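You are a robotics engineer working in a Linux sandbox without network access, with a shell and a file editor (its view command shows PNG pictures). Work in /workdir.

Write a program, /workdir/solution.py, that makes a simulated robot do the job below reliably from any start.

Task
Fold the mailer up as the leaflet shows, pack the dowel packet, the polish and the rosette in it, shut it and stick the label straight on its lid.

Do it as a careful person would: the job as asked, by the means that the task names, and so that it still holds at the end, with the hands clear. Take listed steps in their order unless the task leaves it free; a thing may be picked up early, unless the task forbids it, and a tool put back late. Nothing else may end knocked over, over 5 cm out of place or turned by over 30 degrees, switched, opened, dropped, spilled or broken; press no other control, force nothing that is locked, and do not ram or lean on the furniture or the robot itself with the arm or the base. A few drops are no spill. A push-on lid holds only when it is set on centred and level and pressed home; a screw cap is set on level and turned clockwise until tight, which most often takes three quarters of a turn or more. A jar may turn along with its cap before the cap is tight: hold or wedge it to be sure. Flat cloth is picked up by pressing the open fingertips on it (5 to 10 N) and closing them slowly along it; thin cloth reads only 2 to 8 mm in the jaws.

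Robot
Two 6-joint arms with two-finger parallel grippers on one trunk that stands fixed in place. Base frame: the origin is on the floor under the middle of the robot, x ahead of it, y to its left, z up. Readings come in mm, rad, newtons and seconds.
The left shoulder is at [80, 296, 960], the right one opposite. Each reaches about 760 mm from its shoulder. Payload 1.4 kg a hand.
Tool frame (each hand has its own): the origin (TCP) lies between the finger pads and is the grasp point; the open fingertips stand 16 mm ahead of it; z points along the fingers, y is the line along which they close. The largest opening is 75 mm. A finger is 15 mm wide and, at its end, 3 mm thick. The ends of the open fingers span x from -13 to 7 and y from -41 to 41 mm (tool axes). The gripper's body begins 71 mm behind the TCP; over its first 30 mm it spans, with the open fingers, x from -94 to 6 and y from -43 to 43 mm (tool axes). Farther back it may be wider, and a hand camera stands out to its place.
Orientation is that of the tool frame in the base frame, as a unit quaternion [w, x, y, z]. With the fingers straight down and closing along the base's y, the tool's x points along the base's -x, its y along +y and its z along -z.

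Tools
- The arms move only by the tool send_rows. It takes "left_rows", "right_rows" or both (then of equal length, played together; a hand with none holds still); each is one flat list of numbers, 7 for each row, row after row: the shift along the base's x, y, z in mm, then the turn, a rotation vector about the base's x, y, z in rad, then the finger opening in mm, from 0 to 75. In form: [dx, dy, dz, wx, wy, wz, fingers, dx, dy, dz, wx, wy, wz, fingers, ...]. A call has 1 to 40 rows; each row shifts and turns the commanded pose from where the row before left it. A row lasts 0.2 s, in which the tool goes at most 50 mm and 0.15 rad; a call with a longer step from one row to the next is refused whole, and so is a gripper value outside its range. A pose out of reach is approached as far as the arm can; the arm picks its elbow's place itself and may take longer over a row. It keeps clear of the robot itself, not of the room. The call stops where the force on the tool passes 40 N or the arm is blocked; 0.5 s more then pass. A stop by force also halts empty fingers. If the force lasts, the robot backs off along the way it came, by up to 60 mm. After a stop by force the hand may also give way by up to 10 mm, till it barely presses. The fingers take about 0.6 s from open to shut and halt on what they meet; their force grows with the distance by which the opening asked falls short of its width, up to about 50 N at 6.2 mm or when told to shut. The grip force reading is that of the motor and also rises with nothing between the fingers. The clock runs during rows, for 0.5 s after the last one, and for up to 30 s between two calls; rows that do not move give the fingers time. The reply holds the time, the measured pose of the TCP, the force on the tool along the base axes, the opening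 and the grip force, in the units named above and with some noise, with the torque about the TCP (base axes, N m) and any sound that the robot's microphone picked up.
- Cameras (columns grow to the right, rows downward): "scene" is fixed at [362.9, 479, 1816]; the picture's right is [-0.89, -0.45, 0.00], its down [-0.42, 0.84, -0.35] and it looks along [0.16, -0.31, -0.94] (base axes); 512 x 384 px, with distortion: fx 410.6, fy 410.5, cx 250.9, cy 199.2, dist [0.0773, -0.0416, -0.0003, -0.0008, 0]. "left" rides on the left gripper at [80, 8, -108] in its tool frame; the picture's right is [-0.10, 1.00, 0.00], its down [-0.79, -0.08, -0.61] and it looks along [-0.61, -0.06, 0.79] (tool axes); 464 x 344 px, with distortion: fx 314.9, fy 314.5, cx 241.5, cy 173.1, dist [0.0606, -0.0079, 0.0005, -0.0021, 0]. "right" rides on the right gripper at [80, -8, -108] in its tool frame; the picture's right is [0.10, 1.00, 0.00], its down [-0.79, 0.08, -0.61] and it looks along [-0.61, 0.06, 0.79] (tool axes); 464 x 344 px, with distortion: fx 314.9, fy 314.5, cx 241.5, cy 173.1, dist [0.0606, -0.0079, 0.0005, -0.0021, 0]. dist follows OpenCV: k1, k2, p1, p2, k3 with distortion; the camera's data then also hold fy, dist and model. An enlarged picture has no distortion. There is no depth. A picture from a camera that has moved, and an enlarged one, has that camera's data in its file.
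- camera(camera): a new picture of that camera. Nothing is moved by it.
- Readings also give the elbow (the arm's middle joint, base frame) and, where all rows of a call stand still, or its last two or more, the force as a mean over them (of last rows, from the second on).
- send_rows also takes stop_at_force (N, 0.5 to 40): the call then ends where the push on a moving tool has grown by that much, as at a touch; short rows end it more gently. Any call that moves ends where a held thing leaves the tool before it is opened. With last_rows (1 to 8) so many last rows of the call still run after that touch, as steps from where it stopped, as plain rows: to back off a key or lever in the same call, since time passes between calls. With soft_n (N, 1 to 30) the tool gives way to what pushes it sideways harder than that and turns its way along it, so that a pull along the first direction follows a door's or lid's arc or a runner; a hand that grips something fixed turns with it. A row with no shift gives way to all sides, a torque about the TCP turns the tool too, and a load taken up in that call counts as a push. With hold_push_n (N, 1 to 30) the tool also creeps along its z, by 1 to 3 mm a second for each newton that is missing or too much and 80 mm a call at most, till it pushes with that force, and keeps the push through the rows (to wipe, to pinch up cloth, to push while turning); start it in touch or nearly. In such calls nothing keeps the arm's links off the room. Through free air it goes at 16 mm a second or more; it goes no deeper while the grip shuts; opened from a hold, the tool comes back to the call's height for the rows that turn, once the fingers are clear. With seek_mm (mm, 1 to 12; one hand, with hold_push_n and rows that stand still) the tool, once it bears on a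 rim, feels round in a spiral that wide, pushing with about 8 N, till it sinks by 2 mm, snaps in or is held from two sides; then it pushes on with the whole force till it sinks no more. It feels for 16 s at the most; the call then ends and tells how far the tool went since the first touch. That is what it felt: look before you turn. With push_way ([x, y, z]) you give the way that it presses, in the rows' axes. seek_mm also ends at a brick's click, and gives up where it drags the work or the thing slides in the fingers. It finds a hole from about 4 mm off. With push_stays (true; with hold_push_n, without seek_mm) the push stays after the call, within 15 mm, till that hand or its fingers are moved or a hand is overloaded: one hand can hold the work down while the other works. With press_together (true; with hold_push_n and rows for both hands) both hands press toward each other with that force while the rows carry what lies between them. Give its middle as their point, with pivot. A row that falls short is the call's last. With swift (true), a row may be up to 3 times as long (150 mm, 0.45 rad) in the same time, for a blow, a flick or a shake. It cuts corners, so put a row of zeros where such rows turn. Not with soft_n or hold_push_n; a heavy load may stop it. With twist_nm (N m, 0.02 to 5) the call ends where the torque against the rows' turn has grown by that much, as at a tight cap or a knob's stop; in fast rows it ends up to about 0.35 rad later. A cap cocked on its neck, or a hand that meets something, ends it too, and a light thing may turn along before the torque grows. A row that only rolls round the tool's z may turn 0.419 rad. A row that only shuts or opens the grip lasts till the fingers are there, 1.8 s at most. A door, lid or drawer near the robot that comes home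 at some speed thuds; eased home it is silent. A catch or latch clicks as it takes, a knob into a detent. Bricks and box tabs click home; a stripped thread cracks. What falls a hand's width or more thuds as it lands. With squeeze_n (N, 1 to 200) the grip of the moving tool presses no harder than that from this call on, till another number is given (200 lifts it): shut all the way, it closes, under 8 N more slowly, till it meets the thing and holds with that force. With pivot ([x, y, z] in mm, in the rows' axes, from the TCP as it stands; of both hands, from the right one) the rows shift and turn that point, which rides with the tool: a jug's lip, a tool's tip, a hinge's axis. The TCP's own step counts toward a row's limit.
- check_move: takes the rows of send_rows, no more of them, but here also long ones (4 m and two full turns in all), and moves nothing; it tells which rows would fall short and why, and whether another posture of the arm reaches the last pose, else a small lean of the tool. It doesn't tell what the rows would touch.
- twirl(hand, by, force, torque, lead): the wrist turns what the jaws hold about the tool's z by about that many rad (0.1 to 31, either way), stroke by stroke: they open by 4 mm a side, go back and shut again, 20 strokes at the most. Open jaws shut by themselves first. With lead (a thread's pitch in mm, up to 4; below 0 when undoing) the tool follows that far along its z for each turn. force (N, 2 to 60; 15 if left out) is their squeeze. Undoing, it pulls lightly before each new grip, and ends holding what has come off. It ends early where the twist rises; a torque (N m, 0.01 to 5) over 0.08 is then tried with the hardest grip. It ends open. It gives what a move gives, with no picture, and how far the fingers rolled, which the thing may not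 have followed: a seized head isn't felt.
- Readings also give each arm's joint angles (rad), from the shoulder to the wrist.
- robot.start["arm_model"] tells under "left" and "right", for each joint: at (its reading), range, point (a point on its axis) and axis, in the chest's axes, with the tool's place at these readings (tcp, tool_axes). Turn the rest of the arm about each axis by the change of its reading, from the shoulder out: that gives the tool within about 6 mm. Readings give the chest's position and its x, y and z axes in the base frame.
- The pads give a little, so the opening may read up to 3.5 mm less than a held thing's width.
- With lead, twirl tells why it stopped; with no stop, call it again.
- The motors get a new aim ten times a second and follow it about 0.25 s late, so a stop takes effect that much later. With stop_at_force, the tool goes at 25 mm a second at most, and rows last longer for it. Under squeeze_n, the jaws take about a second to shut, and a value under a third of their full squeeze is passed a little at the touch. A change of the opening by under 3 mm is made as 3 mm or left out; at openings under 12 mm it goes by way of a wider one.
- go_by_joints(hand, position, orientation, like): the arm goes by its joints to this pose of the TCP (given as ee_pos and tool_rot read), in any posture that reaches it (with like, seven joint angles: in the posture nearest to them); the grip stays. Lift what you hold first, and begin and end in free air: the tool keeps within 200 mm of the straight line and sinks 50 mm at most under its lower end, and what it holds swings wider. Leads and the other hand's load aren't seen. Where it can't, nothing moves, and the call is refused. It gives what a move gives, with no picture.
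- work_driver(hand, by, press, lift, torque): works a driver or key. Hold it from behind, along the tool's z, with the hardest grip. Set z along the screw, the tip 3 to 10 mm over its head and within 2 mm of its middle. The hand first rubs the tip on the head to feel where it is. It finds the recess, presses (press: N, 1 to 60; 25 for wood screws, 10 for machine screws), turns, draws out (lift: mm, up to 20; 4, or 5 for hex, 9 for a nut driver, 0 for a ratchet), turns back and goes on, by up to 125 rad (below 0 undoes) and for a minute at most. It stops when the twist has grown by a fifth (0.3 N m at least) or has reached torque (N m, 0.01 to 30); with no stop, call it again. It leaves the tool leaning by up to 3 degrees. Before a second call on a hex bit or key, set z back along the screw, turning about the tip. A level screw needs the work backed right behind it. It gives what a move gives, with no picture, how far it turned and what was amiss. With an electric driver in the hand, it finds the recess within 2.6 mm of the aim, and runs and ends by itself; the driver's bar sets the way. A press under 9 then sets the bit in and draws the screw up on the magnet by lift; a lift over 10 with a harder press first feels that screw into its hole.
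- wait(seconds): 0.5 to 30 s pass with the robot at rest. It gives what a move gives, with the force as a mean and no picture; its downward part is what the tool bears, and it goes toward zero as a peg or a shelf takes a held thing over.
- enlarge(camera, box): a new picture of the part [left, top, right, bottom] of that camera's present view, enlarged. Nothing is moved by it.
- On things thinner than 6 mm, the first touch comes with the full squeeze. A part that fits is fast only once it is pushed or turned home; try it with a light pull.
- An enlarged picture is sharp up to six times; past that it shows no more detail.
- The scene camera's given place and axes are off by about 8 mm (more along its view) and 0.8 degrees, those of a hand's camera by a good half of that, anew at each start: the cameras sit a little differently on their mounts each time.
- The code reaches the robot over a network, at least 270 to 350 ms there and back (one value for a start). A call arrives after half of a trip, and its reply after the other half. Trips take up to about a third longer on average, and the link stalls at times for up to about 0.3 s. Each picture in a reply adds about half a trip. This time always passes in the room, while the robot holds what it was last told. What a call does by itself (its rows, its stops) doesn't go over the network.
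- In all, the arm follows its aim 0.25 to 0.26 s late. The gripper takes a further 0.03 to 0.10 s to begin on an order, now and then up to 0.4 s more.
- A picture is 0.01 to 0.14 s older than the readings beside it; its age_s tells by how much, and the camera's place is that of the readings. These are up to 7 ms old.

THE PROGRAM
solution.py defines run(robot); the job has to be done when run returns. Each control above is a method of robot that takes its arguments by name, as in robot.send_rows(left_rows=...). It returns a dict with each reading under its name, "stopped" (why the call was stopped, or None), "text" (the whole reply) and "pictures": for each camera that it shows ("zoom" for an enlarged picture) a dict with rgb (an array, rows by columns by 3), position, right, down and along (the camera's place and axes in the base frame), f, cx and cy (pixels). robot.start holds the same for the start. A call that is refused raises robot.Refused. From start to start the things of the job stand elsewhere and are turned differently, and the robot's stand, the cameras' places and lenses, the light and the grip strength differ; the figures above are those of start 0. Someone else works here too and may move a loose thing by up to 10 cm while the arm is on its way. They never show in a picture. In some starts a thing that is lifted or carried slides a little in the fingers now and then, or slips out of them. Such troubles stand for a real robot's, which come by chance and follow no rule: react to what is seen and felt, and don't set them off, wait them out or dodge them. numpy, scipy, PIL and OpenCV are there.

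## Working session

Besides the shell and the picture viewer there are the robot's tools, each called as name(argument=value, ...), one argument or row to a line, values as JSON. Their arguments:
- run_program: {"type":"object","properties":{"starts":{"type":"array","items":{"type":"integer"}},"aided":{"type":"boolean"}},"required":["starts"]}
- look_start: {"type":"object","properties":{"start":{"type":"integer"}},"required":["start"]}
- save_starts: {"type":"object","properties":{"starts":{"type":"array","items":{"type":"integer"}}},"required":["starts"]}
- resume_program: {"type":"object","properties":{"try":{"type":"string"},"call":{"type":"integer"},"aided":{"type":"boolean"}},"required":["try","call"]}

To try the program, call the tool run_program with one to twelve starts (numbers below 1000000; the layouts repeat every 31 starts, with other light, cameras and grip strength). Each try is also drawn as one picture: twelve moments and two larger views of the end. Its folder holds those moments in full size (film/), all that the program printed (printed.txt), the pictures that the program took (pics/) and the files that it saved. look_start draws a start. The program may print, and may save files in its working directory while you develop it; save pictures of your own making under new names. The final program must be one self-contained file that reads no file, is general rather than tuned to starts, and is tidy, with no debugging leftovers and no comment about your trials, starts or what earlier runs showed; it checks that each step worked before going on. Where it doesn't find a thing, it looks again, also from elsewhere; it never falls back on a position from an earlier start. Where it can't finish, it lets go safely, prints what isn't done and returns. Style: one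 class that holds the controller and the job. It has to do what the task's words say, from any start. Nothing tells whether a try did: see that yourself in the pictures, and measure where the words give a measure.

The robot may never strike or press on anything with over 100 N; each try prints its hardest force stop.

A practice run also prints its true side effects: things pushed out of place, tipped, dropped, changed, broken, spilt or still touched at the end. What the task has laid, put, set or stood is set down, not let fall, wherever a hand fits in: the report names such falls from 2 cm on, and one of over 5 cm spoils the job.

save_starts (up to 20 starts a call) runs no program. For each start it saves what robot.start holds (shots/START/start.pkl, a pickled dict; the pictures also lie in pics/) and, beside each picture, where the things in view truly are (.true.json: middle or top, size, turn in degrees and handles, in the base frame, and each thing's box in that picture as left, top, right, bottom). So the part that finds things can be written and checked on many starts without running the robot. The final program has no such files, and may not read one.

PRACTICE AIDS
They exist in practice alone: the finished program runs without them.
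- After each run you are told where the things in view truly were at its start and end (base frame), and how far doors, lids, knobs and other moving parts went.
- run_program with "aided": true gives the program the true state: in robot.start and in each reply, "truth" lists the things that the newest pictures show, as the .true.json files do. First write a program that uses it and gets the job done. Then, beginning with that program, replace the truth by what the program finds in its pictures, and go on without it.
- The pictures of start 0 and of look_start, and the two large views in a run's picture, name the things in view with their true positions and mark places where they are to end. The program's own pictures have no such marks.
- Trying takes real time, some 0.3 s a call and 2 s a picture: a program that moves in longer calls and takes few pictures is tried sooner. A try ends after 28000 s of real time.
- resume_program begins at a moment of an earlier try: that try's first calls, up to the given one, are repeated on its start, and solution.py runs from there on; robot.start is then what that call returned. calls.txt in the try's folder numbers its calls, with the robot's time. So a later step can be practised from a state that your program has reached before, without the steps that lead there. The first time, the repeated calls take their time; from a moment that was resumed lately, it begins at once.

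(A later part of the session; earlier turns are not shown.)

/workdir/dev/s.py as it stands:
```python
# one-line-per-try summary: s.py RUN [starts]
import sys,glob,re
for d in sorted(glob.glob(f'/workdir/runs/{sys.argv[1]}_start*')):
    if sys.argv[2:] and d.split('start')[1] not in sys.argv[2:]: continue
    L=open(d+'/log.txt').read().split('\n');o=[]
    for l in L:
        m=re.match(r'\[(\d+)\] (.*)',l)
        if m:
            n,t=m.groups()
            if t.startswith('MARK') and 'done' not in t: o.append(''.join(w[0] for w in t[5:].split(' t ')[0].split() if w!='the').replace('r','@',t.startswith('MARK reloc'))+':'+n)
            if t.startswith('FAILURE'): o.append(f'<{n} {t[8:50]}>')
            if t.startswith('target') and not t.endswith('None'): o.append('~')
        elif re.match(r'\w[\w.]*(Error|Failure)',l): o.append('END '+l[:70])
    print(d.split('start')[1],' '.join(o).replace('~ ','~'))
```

run_program(
  starts=[53,61,59,66,69,54,75,76,77,80,63,70],
  aided=true,
)

```text
start 53: the program ran to its end; ended at 3317 s after 1025 calls; force stops 0; side effects: none; picture: runs/103_start53/film.png
truly, at the start (base frame, mm): mailer middle [505.0, 170.0, 741.0], turned 159.0 degrees; dowel packet middle [417.0, -260.0, 750.0], turned 87.0 degrees; mailer inside top [503.0, 166.0, 743.0], turned 159.0 degrees; polish middle [374.0, -143.0, 749.0], turned 79.0 degrees; rosette middle [642.0, -25.0, 749.0], turned 0.0 degrees; label middle [562.0, -177.0, 815.0], turned -99.0 degrees; mailer right back ear middle [372.0, 139.0, 741.0], turned to 0.0 degrees (shut 90.0, open 0.0); mailer right lid wing middle [354.0, 62.0, 741.0], turned to 0.0 degrees (shut 90.0, open 0.0); mailer right inner wall middle [338.0, 235.0, 741.0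], turned to 0.0 degrees (shut 90.0, open 0.0); mailer right wall top middle [365.0, 224.0, 741.0], turned to -0.0 degrees (shut 90.0, open 0.0); mailer right outer wall middle [393.0, 213.0, 741.0], turned to -0.0 degrees (shut 90.0, open 0.0); mailer tuck flap middle [423.0, -42.0, 741.0], turned to -0.0 degrees (shut 90.0, open 0.0); mailer back wall middle [477.0, 97.0, 741.0], turned to -0.0 degrees (shut 90.0, open 0.0); mailer lid middle [449.0, 26.0, 741.0], turned to -0.0 degrees (shut 90.0, open 0.0); mailer right front ear middle [428.0, 282.0, 741.0], turned to -0.0 degrees (shut 90.0, open 0.0); mailer front wall middle [533.0, 243.0, 741.0], turned to 0.0 degrees (shut 90.0, open 0.0)
truly, at the end (base frame, mm): mailer middle [416.0, 88.0, 741.0], turned -125.0 degrees; mailer inside top [420.0, 85.0, 743.0], turned -125.0 degrees; label middle [400.0, 68.0, 794.0], turned -125.0 degrees; hinge packet middle [505.0, 535.0, 749.0], turned -98.0 degrees; glide packet middle [550.0, 440.0, 750.0], turned -86.0 degrees
truly, parts that move: mailer right back ear turns from 90 (shut) to 0 (open) degrees: 0 at the start, -13.6 to 150.8 on the way, 89.4 at the end; mailer right lid wing turns from 90 (shut) to 0 (open) degrees: 0 at the start, -2.1 to 169.9 on the way, 93.2 at the end; mailer right inner wall turns from 90 (shut) to 0 (open) degrees: 0 at the start, -1.3 to 110.8 on the way, 90.8 at the end; mailer right wall top turns from 90 (shut) to 0 (open) degrees: -0 at the start, -0.3 to 133.9 on the way, 88.4 at the end; mailer right outer wall turns from 90 (shut) to 0 (open) degrees: -0 at the start, -0 to 91.9 on the way, 89.5 at the end; mailer tuck flap turns from 90 (shut) to 0 (open) degrees: -0 at the start, -23.1 to 123.1 on the way, 88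 at the end; mailer back wall turns from 90 (shut) to 0 (open) degrees: -0 at the start, -0.1 to 142.6 on the way, 91.2 at the end; mailer lid turns from 90 (shut) to 0 (open) degrees: -0 at the start, -9.9 to 91.5 on the way, 91.5 at the end

start 61: the program ran to its end; ended at 2860 s after 813 calls; force stops 0; side effects: none; picture: runs/103_start61/film.png
truly, at the start (base frame, mm): mailer middle [463.0, 231.0, 741.0], turned -93.0 degrees; dowel packet middle [432.0, -64.0, 750.0], turned -99.0 degrees; mailer inside top [467.0, 231.0, 743.0], turned -93.0 degrees; polish middle [417.0, -188.0, 749.0], turned -38.0 degrees; rosette middle [528.0, -118.0, 749.0], turned -170.0 degrees; label middle [577.0, 14.0, 815.0], turned -89.0 degrees; mailer right front ear middle [381.0, 123.0, 741.0], turned to -0.0 degrees (shut 90.0, open 0.0); mailer front wall middle [385.0, 235.0, 741.0], turned to 0.0 degrees (shut 90.0, open 0.0); mailer right inner wall middle [454.0, 53.0, 741.0], turned to 0.0 degrees (shut 90.0, open 0.0); mailer right outer wall middle [457.0, 111.0, 741.0], turned to -0.0 degrees (shut 90.0, open 0.0); mailer right wall top middle [456.0, 82.0, 741.0], turned to -0.0 degrees (shut 90.0, open 0.0); mailer left front ear middle [392.0, 347.0, 741.0], turned to -0.0 degrees (shut 90.0, open 0.0); mailer right back ear middle [534.0, 116.0, 741.0], turned to 0.0 degrees (shut 90.0, open 0.0); mailer back wall middle [541.0, 228.0, 741.0], turned to -0.0 degrees (shut 90.0, open 0.0); label feeder middle [620.0, 14.0, 777.0], turned -89.0 degrees; mailer left outer wall middle [468.0, 351.0, 741.0], turned to -0.0 degrees (shut 90.0, open 0.0)
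truly, at the end (base frame, mm): mailer middle [421.0, 228.0, 741.0], turned -94.0 degrees; dowel packet middle [432.0, -64.0, 750.0], turned -99.0 degrees; mailer inside top [425.0, 227.0, 743.0], turned -94.0 degrees; polish middle [417.0, -188.0, 749.0], turned -38.0 degrees; rosette middle [528.0, -118.0, 749.0], turned -170.0 degrees; label middle [577.0, 14.0, 815.0], turned -89.0 degrees; mailer right inner wall middle [408.0, 50.0, 756.0], turned to -0.0 degrees (shut 90.0, open 0.0); mailer right wall top middle [410.0, 79.0, 751.0], turned to 0.1 degrees (shut 90.0, open 0.0); mailer right outer wall middle [412.0, 108.0, 746.0], turned to 10.0 degrees (shut 90.0, open 0.0); mailer right lid wing middle [476.0, 122.0, 844.0], turned to 1.3 degrees (shut 90.0, open 0.0); mailer right front ear middle [381.0, 139.0, 770.0], turned to 87.8 degrees (shut 90.0, open 0.0); mailer right back ear middle [449.0, 134.0, 771.0], turned to 87.5 degrees (shut 90.0, open 0.0); mailer front wall middle [365.0, 232.0, 767.0], turned to 80.5 degrees (shut 90.0, open 0.0); mailer lid middle [483.0, 223.0, 843.0], turned to 12.9 degrees (shut 90.0, open 0.0); label feeder middle [620.0, 14.0, 777.0], turned -89.0 degrees; mailer back wall middle [478.0, 223.0, 768.0], turned to 77.4 degrees (shut 90.0, open 0.0)
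truly, parts that move: mailer right front ear turns from 90 (shut) to 0 (open) degrees: -0 at the start, -0.9 to 162.9 on the way, 87.8 at the end; mailer front wall turns from 90 (shut) to 0 (open) degrees: 0 at the start, -0.1 to 142.9 on the way, 80.5 at the end; mailer right inner wall turns from 90 (shut) to 0 (open) degrees: 0 at the start, -1.8 to 13.1 on the way, -0 at the end; mailer right outer wall turns from 90 (shut) to 0 (open) degrees: -0 at the start, -1.7 to 24.9 on the way, 10 at the end; mailer right wall top turns from 90 (shut) to 0 (open) degrees: -0 at the start, -1.7 to 14.3 on the way, 0.1 at the end; mailer left front ear turns from 90 (shut) to 0 (open) degrees: -0 at the start, -13.2 to 159.1 on the way, 89.6 at the end; mailer right back ear turns from 90 (shut) to 0 (open) degrees: 0 at the start, -3.1 to 162.1 on the way, 87.5 at the end; mailer back wall turns from 90 (shut) to 0 (open) degrees: -0 at the start, -0 to 143.7 on the way, 77.4 at the end

start 59: the program ran to its end; ended at 3521 s after 1111 calls; force stops 0; side effects: none; picture: runs/103_start59/film.png
truly, at the start (base frame, mm): mailer middle [395.0, 268.0, 741.0], turned -82.0 degrees; dowel packet middle [395.0, -216.0, 750.0], turned -124.0 degrees; mailer inside top [399.0, 268.0, 743.0], turned -82.0 degrees; polish middle [432.0, -56.0, 749.0], turned -132.0 degrees; rosette middle [511.0, 61.0, 749.0], turned -125.0 degrees; label middle [633.0, 67.0, 815.0], turned -63.0 degrees; mailer front wall middle [318.0, 257.0, 741.0], turned to 0.0 degrees (shut 90.0, open 0.0); mailer left front ear middle [304.0, 369.0, 741.0], turned to -0.0 degrees (shut 90.0, open 0.0); mailer right front ear middle [334.0, 146.0, 741.0], turned to -0.0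 degrees (shut 90.0, open 0.0); mailer right inner wall middle [419.0, 91.0, 741.0], turned to 0.0 degrees (shut 90.0, open 0.0); mailer left outer wall middle [378.0, 387.0, 741.0], turned to -0.0 degrees (shut 90.0, open 0.0); mailer right outer wall middle [411.0, 149.0, 741.0], turned to -0.0 degrees (shut 90.0, open 0.0); mailer right wall top middle [415.0, 119.0, 741.0], turned to -0.0 degrees (shut 90.0, open 0.0); mailer back wall middle [472.0, 278.0, 741.0], turned to -0.0 degrees (shut 90.0, open 0.0); mailer left wall top middle [374.0, 416.0, 741.0], turned to -0.0 degrees (shut 90.0, open 0.0); mailer left inner wall middle [371.0, 445.0, 741.0], turned to 0.0 degrees (shut 90.0, open 0.0)
truly, at the end (base frame, mm): mailer middle [432.0, 86.0, 741.0], turned -105.0 degrees; mailer inside top [436.0, 85.0, 743.0], turned -105.0 degrees; label middle [424.0, 61.0, 794.0], turned -104.0 degrees; hinge packet middle [505.0, 685.0, 749.0], turned -98.0 degrees; glide packet middle [550.0, 590.0, 750.0], turned -86.0 degrees
truly, parts that move: mailer front wall turns from 90 (shut) to 0 (open) degrees: 0 at the start, -0.1 to 143.9 on the way, 89.3 at the end; mailer left front ear turns from 90 (shut) to 0 (open) degrees: -0 at the start, -16.1 to 136.1 on the way, 89.4 at the end; mailer right front ear turns from 90 (shut) to 0 (open) degrees: -0 at the start, -3.6 to 158.9 on the way, 89.4 at the end; mailer right inner wall turns from 90 (shut) to 0 (open) degrees: 0 at the start, -1.6 to 107.4 on the way, 89.8 at the end; mailer left outer wall turns from 90 (shut) to 0 (open) degrees: -0 at the start, -2.6 to 93 on the way, 89.5 at the end; mailer right outer wall turns from 90 (shut) to 0 (open) degrees: -0 at the start, -0.5 to 94.2 on the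 way, 89.5 at the end; mailer right wall top turns from 90 (shut) to 0 (open) degrees: -0 at the start, -1.7 to 132 on the way, 89.4 at the end; mailer back wall turns from 90 (shut) to 0 (open) degrees: -0 at the start, -0.1 to 138.5 on the way, 91.2 at the end

start 66: the program ran to its end; ended at 1431 s after 358 calls; force stops 0; side effects: none; picture: runs/103_start66/film.png
truly, at the start (base frame, mm): mailer middle [358.0, 164.0, 741.0], turned -81.0 degrees; dowel packet middle [423.0, -262.0, 750.0], turned -123.0 degrees; mailer inside top [362.0, 164.0, 743.0], turned -81.0 degrees; polish middle [312.0, -166.0, 749.0], turned 142.0 degrees; rosette middle [521.0, -19.0, 749.0], turned 99.0 degrees; label middle [533.0, -146.0, 815.0], turned -72.0 degrees; mailer front wall middle [281.0, 152.0, 741.0], turned to 0.0 degrees (shut 90.0, open 0.0); mailer right front ear middle [299.0, 41.0, 741.0], turned to -0.0 degrees (shut 90.0, open 0.0); mailer right outer wall middle [376.0, 45.0, 741.0], turned to -0.0 degrees (shut 90.0, open 0.0); mailer right inner wall middle [385.0, -13.0, 741.0], turned to 0.0 degrees (shut 90.0, open 0.0); mailer left front ear middle [265.0, 263.0, 741.0], turned to -0.0 degrees (shut 90.0, open 0.0); mailer back wall middle [435.0, 175.0, 741.0], turned to -0.0 degrees (shut 90.0, open 0.0); mailer left outer wall middle [340.0, 282.0, 741.0], turned to -0.0 degrees (shut 90.0, open 0.0); mailer right wall top middle [380.0, 16.0, 741.0], turned to -0.0 degrees (shut 90.0, open 0.0); label feeder middle [574.0, -133.0, 777.0], turned -72.0 degrees; mailer right back ear middle [450.0, 64.0, 741.0], turned to 0.0 degrees (shut 90.0, open 0.0)
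truly, at the end (base frame, mm): mailer middle [387.0, -213.0, 759.0], turned 89.0 degrees; mailer inside top [383.0, -213.0, 759.0], turned 89.0 degrees; polish middle [303.0, -167.0, 749.0], turned 137.0 degrees; rosette middle [521.0, -19.0, 749.0], turned 99.0 degrees; label middle [533.0, -146.0, 815.0], turned -72.0 degrees; mailer right front ear middle [432.0, -101.0, 801.0], turned to 1.5 degrees (shut 90.0, open 0.0); mailer right lid wing middle [287.0, -110.0, 830.0], turned to -0.0 degrees (shut 90.0, open 0.0); mailer right inner wall middle [389.0, -34.0, 760.0], turned to -0.4 degrees (shut 90.0, open 0.0); mailer right wall top middle [389.0, -63.0, 760.0], turned to -0.3 degrees (shut 90.0, open 0.0); mailer right outer wall middle [389.0, -93.0, 760.0], turned to 0.7 degrees (shut 90.0, open 0.0); mailer right back ear middle [324.0, -100.0, 761.0], turned to -0.6 degrees (shut 90.0, open 0.0); mailer front wall middle [431.0, -213.0, 803.0], turned to 80.4 degrees (shut 90.0, open 0.0); mailer lid middle [286.0, -211.0, 829.0], turned to 16.1 degrees (shut 90.0, open 0.0); mailer tuck flap middle [258.0, -211.0, 896.0], turned to 0.9 degrees (shut 90.0, open 0.0); mailer back wall middle [322.0, -212.0, 763.0], turned to 70.9 degrees (shut 90.0, open 0.0); label feeder middle [574.0, -133.0, 777.0], turned -72.0 degrees
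truly, parts that move: mailer front wall turns from 90 (shut) to 0 (open) degrees: 0 at the start, 0 to 140 on the way, 80.4 at the end; mailer right front ear turns from 90 (shut) to 0 (open) degrees: -0 at the start, -1 to 1.6 on the way, 1.5 at the end; mailer right outer wall turns from 90 (shut) to 0 (open) degrees: -0 at the start, -1.8 to 0.7 on the way, 0.7 at the end; mailer right inner wall turns from 90 (shut) to 0 (open) degrees: 0 at the start, -1.5 to 0 on the way, -0.4 at the end; mailer left front ear turns from 90 (shut) to 0 (open) degrees: -0 at the start, -7.2 to 0.1 on the way, -1 at the end; mailer back wall turns from 90 (shut) to 0 (open) degrees: -0 at the start, -0.1 to 142.5 on the way, 70.9 at the end; mailer left outer wall turns from 90 (shut) to 0 (open) degrees: -0 at the start, -2.4 to 2.2 on the way, 0.3 at the end; mailer right wall top turns from 90 (shut) to 0 (open) degrees: -0 at the start, -1.6 to -0 on the way, -0.3 at the end

start 69: the program ran to its end; ended at 1265 s after 365 calls; force stops 0; side effects: none; picture: runs/103_start69/film.png
truly, at the start (base frame, mm): mailer middle [377.0, 279.0, 741.0], turned -87.0 degrees; dowel packet middle [465.0, -73.0, 750.0], turned -103.0 degrees; mailer inside top [381.0, 279.0, 743.0], turned -87.0 degrees; polish middle [536.0, -162.0, 749.0], turned 150.0 degrees; rosette middle [645.0, -182.0, 749.0], turned -112.0 degrees; label middle [571.0, 14.0, 815.0], turned -123.0 degrees; mailer right front ear middle [306.0, 163.0, 741.0], turned to -0.0 degrees (shut 90.0, open 0.0); mailer front wall middle [300.0, 275.0, 741.0], turned to -0.0 degrees (shut 90.0, open 0.0); mailer right outer wall middle [383.0, 159.0, 741.0], turned to -0.0 degrees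 (shut 90.0, open 0.0); mailer right wall top middle [384.0, 129.0, 741.0], turned to 0.0 degrees (shut 90.0, open 0.0); mailer right inner wall middle [386.0, 100.0, 741.0], turned to 0.0 degrees (shut 90.0, open 0.0); mailer right back ear middle [459.0, 170.0, 741.0], turned to 0.0 degrees (shut 90.0, open 0.0); mailer back wall middle [456.0, 283.0, 741.0], turned to -0.0 degrees (shut 90.0, open 0.0); mailer left front ear middle [296.0, 388.0, 741.0], turned to -0.0 degrees (shut 90.0, open 0.0); mailer left outer wall middle [372.0, 399.0, 741.0], turned to -0.0 degrees (shut 90.0, open 0.0); mailer right lid wing middle [537.0, 185.0, 741.0], turned to 0.0 degrees (shut 90.0, open 0.0)
truly, at the end (base frame, mm): mailer middle [508.0, 249.0, 742.0], turned -17.0 degrees; dowel packet middle [465.0, -73.0, 750.0], turned -103.0 degrees; mailer inside top [509.0, 252.0, 743.0], turned -17.0 degrees; polish middle [536.0, -162.0, 749.0], turned 150.0 degrees; rosette middle [645.0, -182.0, 749.0], turned -112.0 degrees; label middle [571.0, 14.0, 815.0], turned -123.0 degrees; mailer left lid wing middle [429.0, 335.0, 844.0], turned to 0.0 degrees (shut 90.0, open 0.0); mailer left inner wall middle [337.0, 301.0, 742.0], turned to 0.2 degrees (shut 90.0, open 0.0); mailer left back ear middle [418.0, 337.0, 766.0], turned to -6.4 degrees (shut 90.0, open 0.0); mailer left wall top middle [365.0, 293.0, 742.0], turned to 0.7 degrees (shut 90.0, open 0.0); hinge packet middle [505.0, 585.0, 749.0], turned -98.0 degrees; mailer left outer wall middle [393.0, 284.0, 742.0], turned to -0.0 degrees (shut 90.0, open 0.0); mailer tuck flap middle [526.0, 306.0, 916.0], turned to -6.0 degrees (shut 90.0, open 0.0); mailer left front ear middle [379.0, 213.0, 756.0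], turned to 1.4 degrees (shut 90.0, open 0.0); glide packet middle [550.0, 490.0, 750.0], turned -86.0 degrees; mailer lid middle [526.0, 305.0, 844.0], turned to 11.0 degrees (shut 90.0, open 0.0)
truly, parts that move: mailer right front ear turns from 90 (shut) to 0 (open) degrees: -0 at the start, -0 to 0.2 on the way, 0.2 at the end; mailer front wall turns from 90 (shut) to 0 (open) degrees: -0 at the start, -0.2 to 61.3 on the way, 33 at the end; mailer right outer wall turns from 90 (shut) to 0 (open) degrees: -0 at the start, -1.8 to 0.9 on the way, 0.3 at the end; mailer right wall top turns from 90 (shut) to 0 (open) degrees: 0 at the start, -1.5 to 0 on the way, -0 at the end; mailer right inner wall turns from 90 (shut) to 0 (open) degrees: 0 at the start, -1.5 to 0 on the way, -1.5 at the end; mailer right back ear turns from 90 (shut) to 0 (open) degrees: 0 at the start, -6.5 to 0 on the way, -6.5 at the end; mailer back wall turns from 90 (shut) to 0 (open) degrees: -0 at the start, -0 to 145.4 on the way, 80.1 at the end; mailer left front ear turns from 90 (shut) to 0 (open) degrees: -0 at the start, -0 to 3.6 on the way, 1.4 at the end

start 54: the program ran to its end; ended at 3870 s after 1210 calls; force stops 1, the hardest at 40 N; side effects: none; picture: runs/103_start54/film.png
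truly, at the start (base frame, mm): mailer middle [414.0, 219.0, 741.0], turned -105.0 degrees; dowel packet middle [478.0, -183.0, 750.0], turned -29.0 degrees; mailer inside top [418.0, 218.0, 743.0], turned -105.0 degrees; polish middle [430.0, -56.0, 749.0], turned 54.0 degrees; rosette middle [337.0, -178.0, 749.0], turned 22.0 degrees; label middle [542.0, -36.0, 815.0], turned -106.0 degrees; mailer right front ear middle [311.0, 130.0, 741.0], turned to -0.0 degrees (shut 90.0, open 0.0); mailer right outer wall middle [383.0, 103.0, 741.0], turned to -0.0 degrees (shut 90.0, open 0.0); mailer front wall middle [339.0, 239.0, 741.0], turned to 0.0 degrees (shut 90.0, open 0.0); mailer right wall top middle [375.0, 74.0, 741.0], turned to -0.0 degrees (shut 90.0, open 0.0); mailer right inner wall middle [367.0, 46.0, 741.0], turned to 0.0 degrees (shut 90.0, open 0.0); mailer right back ear middle [459.0, 91.0, 741.0], turned to 0.0 degrees (shut 90.0, open 0.0); mailer back wall middle [489.0, 199.0, 741.0], turned to -0.0 degrees (shut 90.0, open 0.0); mailer left front ear middle [369.0, 347.0, 741.0], turned to -0.0 degrees (shut 90.0, open 0.0); mailer left outer wall middle [445.0, 335.0, 741.0], turned to -0.0 degrees (shut 90.0, open 0.0); mailer right lid wing middle [537.0, 81.0, 741.0], turned to 0.0 degrees (shut 90.0, open 0.0)
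truly, at the end (base frame, mm): mailer middle [381.0, -19.0, 741.0], turned -79.0 degrees; mailer inside top [385.0, -18.0, 743.0], turned -79.0 degrees; label middle [386.0, -42.0, 794.0], turned -79.0 degrees; hinge packet middle [455.0, 635.0, 749.0], turned -98.0 degrees; glide packet middle [500.0, 540.0, 750.0], turned -86.0 degrees
truly, parts that move: mailer right front ear turns from 90 (shut) to 0 (open) degrees: -0 at the start, -1.2 to 140.1 on the way, 89.4 at the end; mailer right outer wall turns from 90 (shut) to 0 (open) degrees: -0 at the start, -0 to 90.7 on the way, 89.5 at the end; mailer front wall turns from 90 (shut) to 0 (open) degrees: 0 at the start, 0 to 137.1 on the way, 89.2 at the end; mailer right wall top turns from 90 (shut) to 0 (open) degrees: -0 at the start, -0.3 to 135.8 on the way, 92.1 at the end; mailer right inner wall turns from 90 (shut) to 0 (open) degrees: 0 at the start, -0.6 to 110.8 on the way, 87.1 at the end; mailer right back ear turns from 90 (shut) to 0 (open) degrees: 0 at the start, -26 to 170.2 on the way, 89.4 at the end; mailer back wall turns from 90 (shut) to 0 (open) degrees: -0 at the start, -0 to 147.5 on the way, 91.3 at the end; mailer left front ear turns from 90 (shut) to 0 (open) degrees: -0 at the start, -3.1 to 157.6 on the way, 89.4 at the end

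start 75: the program ran to its end; ended at 3380 s after 1073 calls; force stops 2, the hardest at 40 N; side effects: none; picture: runs/103_start75/film.png
truly, at the start (base frame, mm): mailer middle [466.0, 158.0, 741.0], turned -70.0 degrees; dowel packet middle [433.0, -241.0, 750.0], turned -160.0 degrees; mailer inside top [470.0, 159.0, 743.0], turned -70.0 degrees; polish middle [593.0, -209.0, 749.0], turned 19.0 degrees; rosette middle [488.0, -105.0, 749.0], turned 6.0 degrees; label middle [689.0, 54.0, 815.0], turned -92.0 degrees; mailer front wall middle [393.0, 131.0, 741.0], turned to 0.0 degrees (shut 90.0, open 0.0); mailer left front ear middle [356.0, 237.0, 741.0], turned to -0.0 degrees (shut 90.0, open 0.0); mailer left outer wall middle [425.0, 271.0, 741.0], turned to -0.0 degrees (shut 90.0, open 0.0); mailer left wall top middle [415.0, 299.0, 741.0], turned to -0.0 degrees (shut 90.0, open 0.0); mailer right front ear middle [432.0, 26.0, 741.0], turned to -0.0 degrees (shut 90.0, open 0.0); mailer left inner wall middle [405.0, 326.0, 741.0], turned to -0.0 degrees (shut 90.0, open 0.0); mailer right outer wall middle [506.0, 45.0, 741.0], turned to -0.0 degrees (shut 90.0, open 0.0); mailer left back ear middle [500.0, 289.0, 741.0], turned to 0.0 degrees (shut 90.0, open 0.0); mailer back wall middle [539.0, 184.0, 741.0], turned to -0.0 degrees (shut 90.0, open 0.0); mailer right wall top middle [516.0, 17.0, 741.0], turned to -0.0 degrees (shut 90.0, open 0.0)
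truly, at the end (base frame, mm): mailer middle [436.0, 224.0, 741.0], turned -119.0 degrees; mailer inside top [439.0, 222.0, 743.0], turned -119.0 degrees; label middle [423.0, 201.0, 794.0], turned -118.0 degrees; mailer left front ear middle [453.0, 317.0, 767.0], turned to 89.4 degrees (shut 90.0, open 0.0); mailer front wall middle [390.0, 248.0, 768.0], turned to 89.3 degrees (shut 90.0, open 0.0); mailer tuck flap middle [393.0, 247.0, 767.0], turned to 88.0 degrees (shut 90.0, open 0.0); mailer left wall top middle [479.0, 303.0, 795.0], turned to 84.7 degrees (shut 90.0, open 0.0); mailer left outer wall middle [480.0, 306.0, 768.0], turned to 89.5 degrees (shut 90.0, open 0.0); mailer left lid wing middle [475.0, 295.0, 773.0], turned to 91.2 degrees (shut 90.0, open 0.0); mailer left inner wall middle [477.0, 300.0, 769.0], turned to 94.4 degrees (shut 90.0, open 0.0); mailer lid middle [436.0, 223.0, 792.0], turned to 91.5 degrees (shut 90.0, open 0.0); hinge packet middle [555.0, 635.0, 749.0], turned -98.0 degrees
truly, parts that move: mailer front wall turns from 90 (shut) to 0 (open) degrees: 0 at the start, 0 to 148.7 on the way, 89.3 at the end; mailer left front ear turns from 90 (shut) to 0 (open) degrees: -0 at the start, -28.4 to 156.7 on the way, 89.4 at the end; mailer left outer wall turns from 90 (shut) to 0 (open) degrees: -0 at the start, -0.1 to 90.6 on the way, 89.5 at the end; mailer left wall top turns from 90 (shut) to 0 (open) degrees: -0 at the start, -0 to 132.7 on the way, 84.7 at the end; mailer right front ear turns from 90 (shut) to 0 (open) degrees: -0 at the start, -12.7 to 163 on the way, 89.4 at the end; mailer left inner wall turns from 90 (shut) to 0 (open) degrees: -0 at the start, -0.6 to 109.3 on the way, 94.4 at the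 end; mailer right outer wall turns from 90 (shut) to 0 (open) degrees: -0 at the start, -0 to 90.6 on the way, 89.5 at the end; mailer left back ear turns from 90 (shut) to 0 (open) degrees: 0 at the start, -12.8 to 162.6 on the way, 89.4 at the end

start 76: the program ran to its end; ended at 4379 s after 1311 calls; force stops 0; side effects: none; picture: runs/103_start76/film.png
truly, at the start (base frame, mm): mailer middle [464.0, 343.0, 741.0], turned -102.0 degrees; dowel packet middle [465.0, -183.0, 750.0], turned 74.0 degrees; mailer inside top [468.0, 342.0, 743.0], turned -102.0 degrees; polish middle [407.0, 65.0, 749.0], turned 117.0 degrees; rosette middle [558.0, 75.0, 749.0], turned 116.0 degrees; label middle [643.0, 60.0, 815.0], turned -67.0 degrees; mailer right front ear middle [366.0, 249.0, 741.0], turned to -0.0 degrees (shut 90.0, open 0.0); mailer front wall middle [388.0, 359.0, 741.0], turned to 0.0 degrees (shut 90.0, open 0.0); mailer right outer wall middle [440.0, 225.0, 741.0], turned to -0.0 degrees (shut 90.0, open 0.0); mailer right wall top middle [434.0, 196.0, 741.0], turned to -0.0 degrees (shut 90.0, open 0.0); mailer right inner wall middle [428.0, 168.0, 741.0], turned to 0.0 degrees (shut 90.0, open 0.0); mailer right back ear middle [516.0, 217.0, 741.0], turned to 0.0 degrees (shut 90.0, open 0.0); mailer left front ear middle [412.0, 468.0, 741.0], turned to -0.0 degrees (shut 90.0, open 0.0); mailer back wall middle [541.0, 327.0, 741.0], turned to -0.0 degrees (shut 90.0, open 0.0); mailer left outer wall middle [489.0, 460.0, 741.0], turned to -0.0 degrees (shut 90.0, open 0.0); mailer right lid wing middle [595.0, 212.0, 741.0], turned to 0.0 degrees (shut 90.0, open 0.0)
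truly, at the end (base frame, mm): mailer middle [447.0, 216.0, 741.0], turned -114.0 degrees; mailer inside top [450.0, 215.0, 743.0], turned -114.0 degrees; label middle [434.0, 190.0, 794.0], turned -114.0 degrees; mailer left wall top middle [484.0, 299.0, 795.0], turned to 83.5 degrees (shut 90.0, open 0.0); mailer front wall middle [400.0, 238.0, 768.0], turned to 89.3 degrees (shut 90.0, open 0.0); mailer tuck flap middle [402.0, 236.0, 767.0], turned to 88.0 degrees (shut 90.0, open 0.0); mailer left outer wall middle [485.0, 302.0, 768.0], turned to 89.5 degrees (shut 90.0, open 0.0); mailer left inner wall middle [482.0, 295.0, 770.0], turned to 95.7 degrees (shut 90.0, open 0.0); mailer left lid wing middle [481.0, 290.0, 773.0], turned to 91.7 degrees (shut 90.0, open 0.0)
truly, parts that move: mailer right front ear turns from 90 (shut) to 0 (open) degrees: -0 at the start, -19.6 to 157.4 on the way, 89.4 at the end; mailer front wall turns from 90 (shut) to 0 (open) degrees: 0 at the start, 0 to 145.5 on the way, 89.3 at the end; mailer right outer wall turns from 90 (shut) to 0 (open) degrees: -0 at the start, -0 to 91.5 on the way, 89.5 at the end; mailer right wall top turns from 90 (shut) to 0 (open) degrees: -0 at the start, -0.1 to 126.7 on the way, 81.6 at the end; mailer right inner wall turns from 90 (shut) to 0 (open) degrees: 0 at the start, -0.4 to 122.1 on the way, 97.6 at the end; mailer right back ear turns from 90 (shut) to 0 (open) degrees: 0 at the start, -0.7 to 157.6 on the way, 89.5 at the end; mailer left front ear turns from 90 (shut) to 0 (open) degrees: -0 at the start, -19.6 to 161.8 on the way, 89.4 at the end; mailer back wall turns from 90 (shut) to 0 (open) degrees: -0 at the start, -0 to 142.7 on the way, 91.2 at the end

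start 77: the program ran to its end; ended at 3794 s after 1190 calls; force stops 0; side effects: none; picture: runs/103_start77/film.png
truly, at the start (base frame, mm): mailer middle [434.0, 345.0, 741.0], turned 154.0 degrees; dowel packet middle [508.0, -231.0, 750.0], turned -44.0 degrees; mailer inside top [432.0, 341.0, 743.0], turned 154.0 degrees; polish middle [417.0, -259.0, 749.0], turned -72.0 degrees; rosette middle [415.0, 15.0, 749.0], turned 112.0 degrees; label middle [596.0, -12.0, 815.0], turned -98.0 degrees; mailer right lid wing middle [274.0, 251.0, 741.0], turned to 0.0 degrees (shut 90.0, open 0.0); mailer lid middle [365.0, 206.0, 741.0], turned to -0.0 degrees (shut 90.0, open 0.0); mailer back wall middle [399.0, 275.0, 741.0], turned to -0.0 degrees (shut 90.0, open 0.0); mailer tuck flap middle [333.0, 141.0, 741.0], turned to -0.0 degrees (shut 90.0, open 0.0); mailer right back ear middle [299.0, 326.0, 741.0], turned to 0.0 degrees (shut 90.0, open 0.0); mailer left lid wing middle [456.0, 161.0, 741.0], turned to 0.0 degrees (shut 90.0, open 0.0); mailer right outer wall middle [326.0, 398.0, 741.0], turned to -0.0 degrees (shut 90.0, open 0.0); mailer right wall top middle [300.0, 411.0, 741.0], turned to -0.0 degrees (shut 90.0, open 0.0); mailer left back ear middle [500.0, 226.0, 741.0], turned to 0.0 degrees (shut 90.0, open 0.0); mailer right inner wall middle [274.0, 424.0, 741.0], turned to -0.0 degrees (shut 90.0, open 0.0)
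truly, at the end (base frame, mm): mailer middle [427.0, 72.0, 741.0], turned -126.0 degrees; label middle [410.0, 52.0, 794.0], turned -125.0 degrees; hinge packet middle [505.0, 635.0, 749.0], turned -98.0 degrees; glide packet middle [550.0, 540.0, 750.0], turned -86.0 degrees
truly, parts that move: mailer right lid wing turns from 90 (shut) to 0 (open) degrees: 0 at the start, 0 to 161.1 on the way, 89.2 at the end; mailer lid turns from 90 (shut) to 0 (open) degrees: -0 at the start, -25 to 91.5 on the way, 91.5 at the end; mailer back wall turns from 90 (shut) to 0 (open) degrees: -0 at the start, -0 to 143.1 on the way, 91.2 at the end; mailer tuck flap turns from 90 (shut) to 0 (open) degrees: -0 at the start, -2.9 to 119.6 on the way, 88 at the end; mailer right back ear turns from 90 (shut) to 0 (open) degrees: 0 at the start, -0.6 to 159.2 on the way, 89.4 at the end; mailer left lid wing turns from 90 (shut) to 0 (open) degrees: 0 at the start, 0 to 169.3 on the way, 92.8 at the end; mailer right outer wall turns from 90 (shut) to 0 (open) degrees: -0 at the start, -7.6 to 90.5 on the way, 89.5 at the end; mailer right wall top turns from 90 (shut) to 0 (open) degrees: -0 at the start, -0.1 to 135.2 on the way, 82.8 at the end

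start 80: the program ran to its end; ended at 3630 s after 1141 calls; force stops 0; side effects: none; picture: runs/103_start80/film.png
truly, at the start (base frame, mm): mailer middle [450.0, 153.0, 741.0], turned -80.0 degrees; dowel packet middle [656.0, -238.0, 750.0], turned 42.0 degrees; mailer inside top [454.0, 154.0, 743.0], turned -80.0 degrees; polish middle [384.0, -311.0, 749.0], turned 140.0 degrees; rosette middle [382.0, -111.0, 749.0], turned -137.0 degrees; label middle [477.0, -132.0, 815.0], turned -77.0 degrees; label feeder middle [518.0, -122.0, 777.0], turned -77.0 degrees; mailer right front ear middle [394.0, 29.0, 741.0], turned to -0.0 degrees (shut 90.0, open 0.0); mailer front wall middle [373.0, 140.0, 741.0], turned to 0.0 degrees (shut 90.0, open 0.0); mailer right inner wall middle [480.0, -23.0, 741.0], turned to 0.0 degrees (shut 90.0, open 0.0); mailer right wall top middle [475.0, 5.0, 741.0], turned to -0.0 degrees (shut 90.0, open 0.0); mailer right outer wall middle [470.0, 35.0, 741.0], turned to -0.0 degrees (shut 90.0, open 0.0); mailer left front ear middle [355.0, 251.0, 741.0], turned to -0.0 degrees (shut 90.0, open 0.0); mailer left outer wall middle [429.0, 271.0, 741.0], turned to -0.0 degrees (shut 90.0, open 0.0); mailer right back ear middle [545.0, 56.0, 741.0], turned to 0.0 degrees (shut 90.0, open 0.0); mailer back wall middle [527.0, 166.0, 741.0], turned to -0.0 degrees (shut 90.0, open 0.0)
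truly, at the end (base frame, mm): mailer middle [418.0, 170.0, 741.0], turned -141.0 degrees; mailer inside top [421.0, 167.0, 743.0], turned -141.0 degrees; label middle [401.0, 150.0, 794.0], turned 38.0 degrees; hinge packet middle [505.0, 535.0, 749.0], turned -98.0 degrees; mailer front wall middle [386.0, 210.0, 768.0], turned to 89.3 degrees (shut 90.0, open 0.0); mailer tuck flap middle [388.0, 208.0, 767.0], turned to 88.0 degrees (shut 90.0, open 0.0); glide packet middle [550.0, 440.0, 750.0], turned -86.0 degrees
truly, parts that move: mailer right front ear turns from 90 (shut) to 0 (open) degrees: -0 at the start, -0.7 to 166.9 on the way, 89.4 at the end; mailer front wall turns from 90 (shut) to 0 (open) degrees: 0 at the start, 0 to 143 on the way, 89.3 at the end; mailer right inner wall turns from 90 (shut) to 0 (open) degrees: 0 at the start, -0.3 to 110.1 on the way, 95.2 at the end; mailer right wall top turns from 90 (shut) to 0 (open) degrees: -0 at the start, -0 to 131.3 on the way, 84 at the end; mailer right outer wall turns from 90 (shut) to 0 (open) degrees: -0 at the start, -0 to 91.5 on the way, 89.5 at the end; mailer left front ear turns from 90 (shut) to 0 (open) degrees: -0 at the start, -13.7 to 157.6 on the way, 89.4 at the end; mailer left outer wall turns from 90 (shut) to 0 (open) degrees: -0 at the start, -0.3 to 91.2 on the way, 89.5 at the end; mailer right back ear turns from 90 (shut) to 0 (open) degrees: 0 at the start, -17.9 to 158.3 on the way, 89.4 at the end

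start 63: the program ran to its end; ended at 3753 s after 1156 calls; force stops 0; side effects: none; picture: runs/103_start63/film.png
truly, at the start (base frame, mm): mailer middle [379.0, 299.0, 741.0], turned -122.0 degrees; dowel packet middle [489.0, -181.0, 750.0], turned 116.0 degrees; mailer inside top [382.0, 297.0, 743.0], turned -122.0 degrees; polish middle [289.0, 29.0, 749.0], turned 120.0 degrees; rosette middle [411.0, 48.0, 749.0], turned 44.0 degrees; label middle [530.0, -8.0, 815.0], turned -70.0 degrees; mailer right outer wall middle [316.0, 197.0, 741.0], turned to -0.0 degrees (shut 90.0, open 0.0); mailer right wall top middle [300.0, 172.0, 741.0], turned to -0.0 degrees (shut 90.0, open 0.0); mailer right back ear middle [385.0, 164.0, 741.0], turned to 0.0 degrees (shut 90.0, open 0.0); mailer right inner wall middle [285.0, 147.0, 741.0], turned to 0.0 degrees (shut 90.0, open 0.0); mailer front wall middle [313.0, 340.0, 741.0], turned to 0.0 degrees (shut 90.0, open 0.0); mailer back wall middle [445.0, 258.0, 741.0], turned to -0.0 degrees (shut 90.0, open 0.0); mailer right lid wing middle [458.0, 132.0, 741.0], turned to 0.0 degrees (shut 90.0, open 0.0); mailer lid middle [510.0, 218.0, 741.0], turned to -0.0 degrees (shut 90.0, open 0.0); mailer left outer wall middle [442.0, 401.0, 741.0], turned to -0.0 degrees (shut 90.0, open 0.0); mailer left front ear middle [373.0, 435.0, 741.0], turned to -0.0 degrees (shut 90.0, open 0.0)
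truly, at the end (base frame, mm): mailer middle [394.0, -66.0, 741.0], turned -48.0 degrees; dowel packet middle [385.0, -24.0, 753.0], turned 144.0 degrees; polish middle [438.0, -85.0, 752.0], turned 100.0 degrees; label middle [410.0, -86.0, 794.0], turned -48.0 degrees; hinge packet middle [455.0, 685.0, 749.0], turned -98.0 degrees
truly, parts that move: mailer right outer wall turns from 90 (shut) to 0 (open) degrees: -0 at the start, -0.1 to 92.2 on the way, 89.5 at the end; mailer right wall top turns from 90 (shut) to 0 (open) degrees: -0 at the start, -0 to 131.8 on the way, 83.3 at the end; mailer right back ear turns from 90 (shut) to 0 (open) degrees: 0 at the start, -18.5 to 161.2 on the way, 89.4 at the end; mailer right inner wall turns from 90 (shut) to 0 (open) degrees: 0 at the start, -1.5 to 110.4 on the way, 95.8 at the end; mailer front wall turns from 90 (shut) to 0 (open) degrees: 0 at the start, 0 to 140.3 on the way, 89.2 at the end; mailer back wall turns from 90 (shut) to 0 (open) degrees: -0 at the start, -0.2 to 144.7 on the way, 91.3 at the end; mailer right lid wing turns from 90 (shut) to 0 (open) degrees: 0 at the start, 0 to 172 on the way, 94.4 at the end; mailer lid turns from 90 (shut) to 0 (open) degrees: -0 at the start, -16.6 to 91.5 on the way, 91.4 at the end

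start 70: the program ran to its end; ended at 928 s after 235 calls; force stops 0; side effects: none; picture: runs/103_start70/film.png
truly, at the start (base frame, mm): mailer middle [457.0, 168.0, 741.0], turned -176.0 degrees; dowel packet middle [451.0, -295.0, 750.0], turned 147.0 degrees; mailer inside top [457.0, 164.0, 743.0], turned -176.0 degrees; polish middle [580.0, -364.0, 749.0], turned 58.0 degrees; rosette middle [368.0, -238.0, 749.0], turned 17.0 degrees; label middle [565.0, -171.0, 815.0], turned -86.0 degrees; mailer right wall top middle [307.0, 157.0, 741.0], turned to -0.0 degrees (shut 90.0, open 0.0); mailer right back ear middle [350.0, 84.0, 741.0], turned to 0.0 degrees (shut 90.0, open 0.0); mailer right outer wall middle [337.0, 160.0, 741.0], turned to -0.0 degrees (shut 90.0, open 0.0); mailer right inner wall middle [278.0, 155.0, 741.0], turned to -0.0 degrees (shut 90.0, open 0.0); mailer right lid wing middle [367.0, 6.0, 741.0], turned to 0.0 degrees (shut 90.0, open 0.0); mailer right front ear middle [339.0, 237.0, 741.0], turned to -0.0 degrees (shut 90.0, open 0.0); mailer back wall middle [462.0, 90.0, 741.0], turned to -0.0 degrees (shut 90.0, open 0.0); mailer lid middle [468.0, 14.0, 741.0], turned to -0.0 degrees (shut 90.0, open 0.0); mailer front wall middle [451.0, 246.0, 741.0], turned to 0.0 degrees (shut 90.0, open 0.0); mailer tuck flap middle [473.0, -58.0, 741.0], turned to -0.0 degrees (shut 90.0, open 0.0)
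truly, at the end (base frame, mm): mailer middle [470.0, 166.0, 741.0], turned -85.0 degrees; dowel packet middle [451.0, -295.0, 750.0], turned 147.0 degrees; mailer inside top [474.0, 166.0, 743.0], turned -85.0 degrees; polish middle [580.0, -364.0, 749.0], turned 58.0 degrees; rosette middle [368.0, -238.0, 749.0], turned 17.0 degrees; label middle [565.0, -171.0, 815.0], turned -86.0 degrees; hinge packet middle [505.0, 535.0, 749.0], turned -98.0 degrees; mailer left front ear middle [385.0, 271.0, 749.0], turned to 0.0 degrees (shut 90.0, open 0.0); mailer left inner wall middle [454.0, 344.0, 742.0], turned to -0.0 degrees (shut 90.0, open 0.0); mailer left wall top middle [457.0, 315.0, 742.0], turned to -0.0 degrees (shut 90.0, open 0.0); glide packet middle [550.0, 440.0, 750.0], turned -86.0 degrees; mailer left outer wall middle [459.0, 285.0, 742.0], turned to 0.0 degrees (shut 90.0, open 0.0)
truly, parts that move: mailer right wall top turns from 90 (shut) to 0 (open) degrees: -0 at the start, -0.2 to -0 on the way, -0.2 at the end; mailer right back ear turns from 90 (shut) to 0 (open) degrees: 0 at the start, -13.1 to 0 on the way, -0.6 at the end; mailer right outer wall turns from 90 (shut) to 0 (open) degrees: -0 at the start, -0 to 1 on the way, 0.6 at the end; mailer right inner wall turns from 90 (shut) to 0 (open) degrees: -0 at the start, -0 to 0.2 on the way, 0.2 at the end; mailer right lid wing turns from 90 (shut) to 0 (open) degrees: 0 at the start, 0 to 0 on the way, -0 at the end; mailer right front ear turns from 90 (shut) to 0 (open) degrees: -0 at the start, -0 to -0 on the way, -0 at the end; mailer back wall turns from 90 (shut) to 0 (open) degrees: -0 at the start, -0 to 142.4 on the way, 74.9 at the end; mailer lid turns from 90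 (shut) to 0 (open) degrees: -0 at the start, -0 to 24.7 on the way, 8.9 at the end
```

```bash
cd /workdir/dev; python3 s.py 103
```

```text
53 Sfb:55 ll:96 tub:123 pubw:147 rbw:176 ~~@:202 rfw:231 tilbe:258 tilfe:283 tirbe:315 tirfe:340 ~@:353 tirbe:377 llow:400 sbwu:423 clow:461 lrow:491 crow:527 rlow:563 llb:596 rrow:646 Sfut:646 p:668 p:693 Spdp:693 p:712 p:738 Spp:738 p:772 Spr:772 ~@:787 ft:833 flw:874 frw:906 pti:949 plh:967 Ssm:967 Stl:982 Sliol:1003 Spio:1025
54 Sfb:53 ~@:78 ll:111 tub:140 pubw:165 ~@:188 rbw:217 rbw:247 ~@:261 rfw:297 tilbe:324 tirfe:348 ~@:360 tilfe:386 tirbe:411 sbwu:430 sfwu:452 llow:471 clow:508 lrow:535 ~@:551 crow:586 rlow:670 rrow:718 llb:754 rlow:789 Sfut:789 p:817 Spdp:817 p:842 Spp:842 ~@:859 p:879 Spr:879 ~@:895 ft:934 ft:975 flw:1010 flw:1044 frw:1081 pti:1127 plh:1143 Ssm:1143 Stl:1161 Sliol:1186 Spio:1210
59 Sfb:54 ~@:78 ll:100 tub:124 pubw:150 ~@:177 rbw:208 ~@:220 rfw:247 rfw:287 tilfe:317 ~@:331 tilbe:359 tirbe:385 tirfe:410 sbwu:430 sfwu:451 llow:473 clow:510 lrow:531 crow:571 rlow:654 rrow:698 rlow:721 rlow:757 Sfut:757 ~@:777 p:805 Spdp:805 p:833 Spp:833 p:856 Spr:856 ~@:873 ft:920 flw:952 frw:989 pti:1028 plh:1046 Ssm:1046 Stl:1059 Sliol:1087 Spio:1111
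61 Sfb:54 ~@:76 ll:111 ll:136 ~@:162 tub:187 pubw:212 rbw:241 ~~@:265 rfw:296 tilfe:323 ~@:337 tilbe:361 tirbe:385 tirfe:412 sbwu:432 sfwu:451 llow:480 clow:517 lrow:558 ~@:569 lrow:611 lrow:653 lrow:690 lrow:719 crow:738 crow:756 crow:775 crow:794 crow:812 END TimeoutError: tries crease the right outer wall
63 Sfb:55 ~~@:102 ll:134 tub:160 pubw:198 ~@:226 rbw:261 ~@:277 rfw:306 rfw:339 rfw:369 ~@:385 tilbe:411 tilfe:438 tirfe:463 ~@:478 tirbe:501 sbwu:521 llow:542 lrow:576 ~@:590 clow:630 ~@:641 crow:680 rlow:731 llb:766 ~@:779 rrow:819 Sfut:819 ~@:835 p:858 Spdp:858 p:881 Spp:881 p:904 Spr:904 ~@:921 ft:964 flw:1001 frw:1036 pti:1079 plh:1094 Ssm:1094 Stl:1107 Sliol:1130 Spio:1156
66 Sfb:56 <78 the left hand cannot reach [587. 226. 786.> ll:108 ~@:130 tub:155 pubw:182 rbw:215 ~~@:244 ~@:263 <303 the mailer cannot be made out ['fold_tray'> <313 the mailer has been moved ['fold_tray', 'f> <328 the mailer cannot be made out ['check', 'i> <342 the mailer cannot be made out ['check', 'i> <357 the mailer cannot be made out ['check', 'i> END job.Failure: the mailer cannot be made out
69 Sfb:54 ~@:80 ll:113 tub:139 pubw:167 rbw:196 <197 there is no place at which the hands reach> ~~@:224 rfw:251 rfw:282 rfw:309 rfw:335 rfw:364 END TimeoutError: tries raise the front wall
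70 Sfb:55 ll:77 tub:100 pubw:123 ~@:150 rbw:179 ~~~@:223 <224 there is no place at which the hands reach> <226 there is no place at which the hands reach> <228 there is no place at which the hands reach> <230 there is no place at which the hands reach> <232 there is no place at which the hands reach> <234 there is no place at which the hands reach> END job.Failure: there is no place at which the hands reach the mailer
75 Sfb:53 ~~@:92 ll:126 tub:149 pubw:176 rbw:205 ~@:218 ~@:232 rfw:259 rfw:297 tilbe:320 tilfe:343 tirfe:369 ~@:381 tirbe:408 sbwu:428 llow:450 clow:487 lrow:521 crow:541 crow:566 crow:588 crow:625 rlow:657 llb:690 rrow:732 Sfut:732 ~@:749 p:774 Spdp:774 p:804 Spp:804 p:828 Spr:828 ~@:841 ft:888 flw:923 frw:956 pti:996 plh:1013 Ssm:1013 Stl:1026 Sliol:1049 Spio:1073
76 Sfb:55 ~@:80 ll:113 tub:138 pubw:171 ~@:197 rbw:229 ~@:244 rfw:288 ~@:304 tilbe:337 tilfe:366 ~@:383 tirbe:410 tirfe:437 tirfe:462 sbwu:487 sfwu:509 ~@:521 llow:547 clow:584 ~@:599 lrow:623 crow:667 rrow:749 ~@:764 llb:800 rlow:843 srw:854 srw:867 tirfe:890 tirfe:911 rrow:955 Sfut:955 ~@:973 p:998 Spdp:998 p:1022 Spp:1022 p:1047 Spr:1047 ~@:1062 ft:1113 flw:1146 frw:1180 pti:1224 plh:1242 Ssm:1242 Stl:1257 Sliol:1286 Spio:1311
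77 Sfb:54 ~@:81 ll:117 tub:142 pubw:172 rbw:205 ~@:221 rfw:253 rfw:302 tirfe:329 tirfe:353 tirfe:378 tirfe:403 tilbe:430 tilfe:457 ~@:471 tirbe:494 sbwu:514 llow:545 llb:577 clow:621 lrow:655 ~@:667 sbwu:690 crow:727 rlow:771 llb:811 rrow:860 Sfut:860 ~@:875 p:901 Spdp:901 p:923 Spp:923 p:947 Spr:947 ~@:961 ft:1003 flw:1039 frw:1074 pti:1110 plh:1125 Ssm:1125 Stl:1141 Sliol:1165 Spio:1190
80 Sfb:56 ~~@:101 ll:125 tub:153 pubw:177 rbw:206 ~~@:233 rfw:261 rfw:302 rfw:331 tilfe:355 ~@:373 tilbe:402 tirbe:430 tirfe:457 ~@:468 tirbe:492 sbwu:513 llow:535 clow:573 ~@:588 lrow:610 crow:647 rlow:682 llb:720 rrow:761 Sfut:761 ~@:783 p:822 Spdp:822 p:854 Spp:854 p:882 Spr:882 ~@:900 ft:947 flw:978 <984 the left hand missed its hold ['shut_once'> <993 the left hand missed its hold ['shut_once'> frw:1029 pti:1066 plh:1082 Ssm:1082 Stl:1093 Sliol:1118 Spio:1141
```

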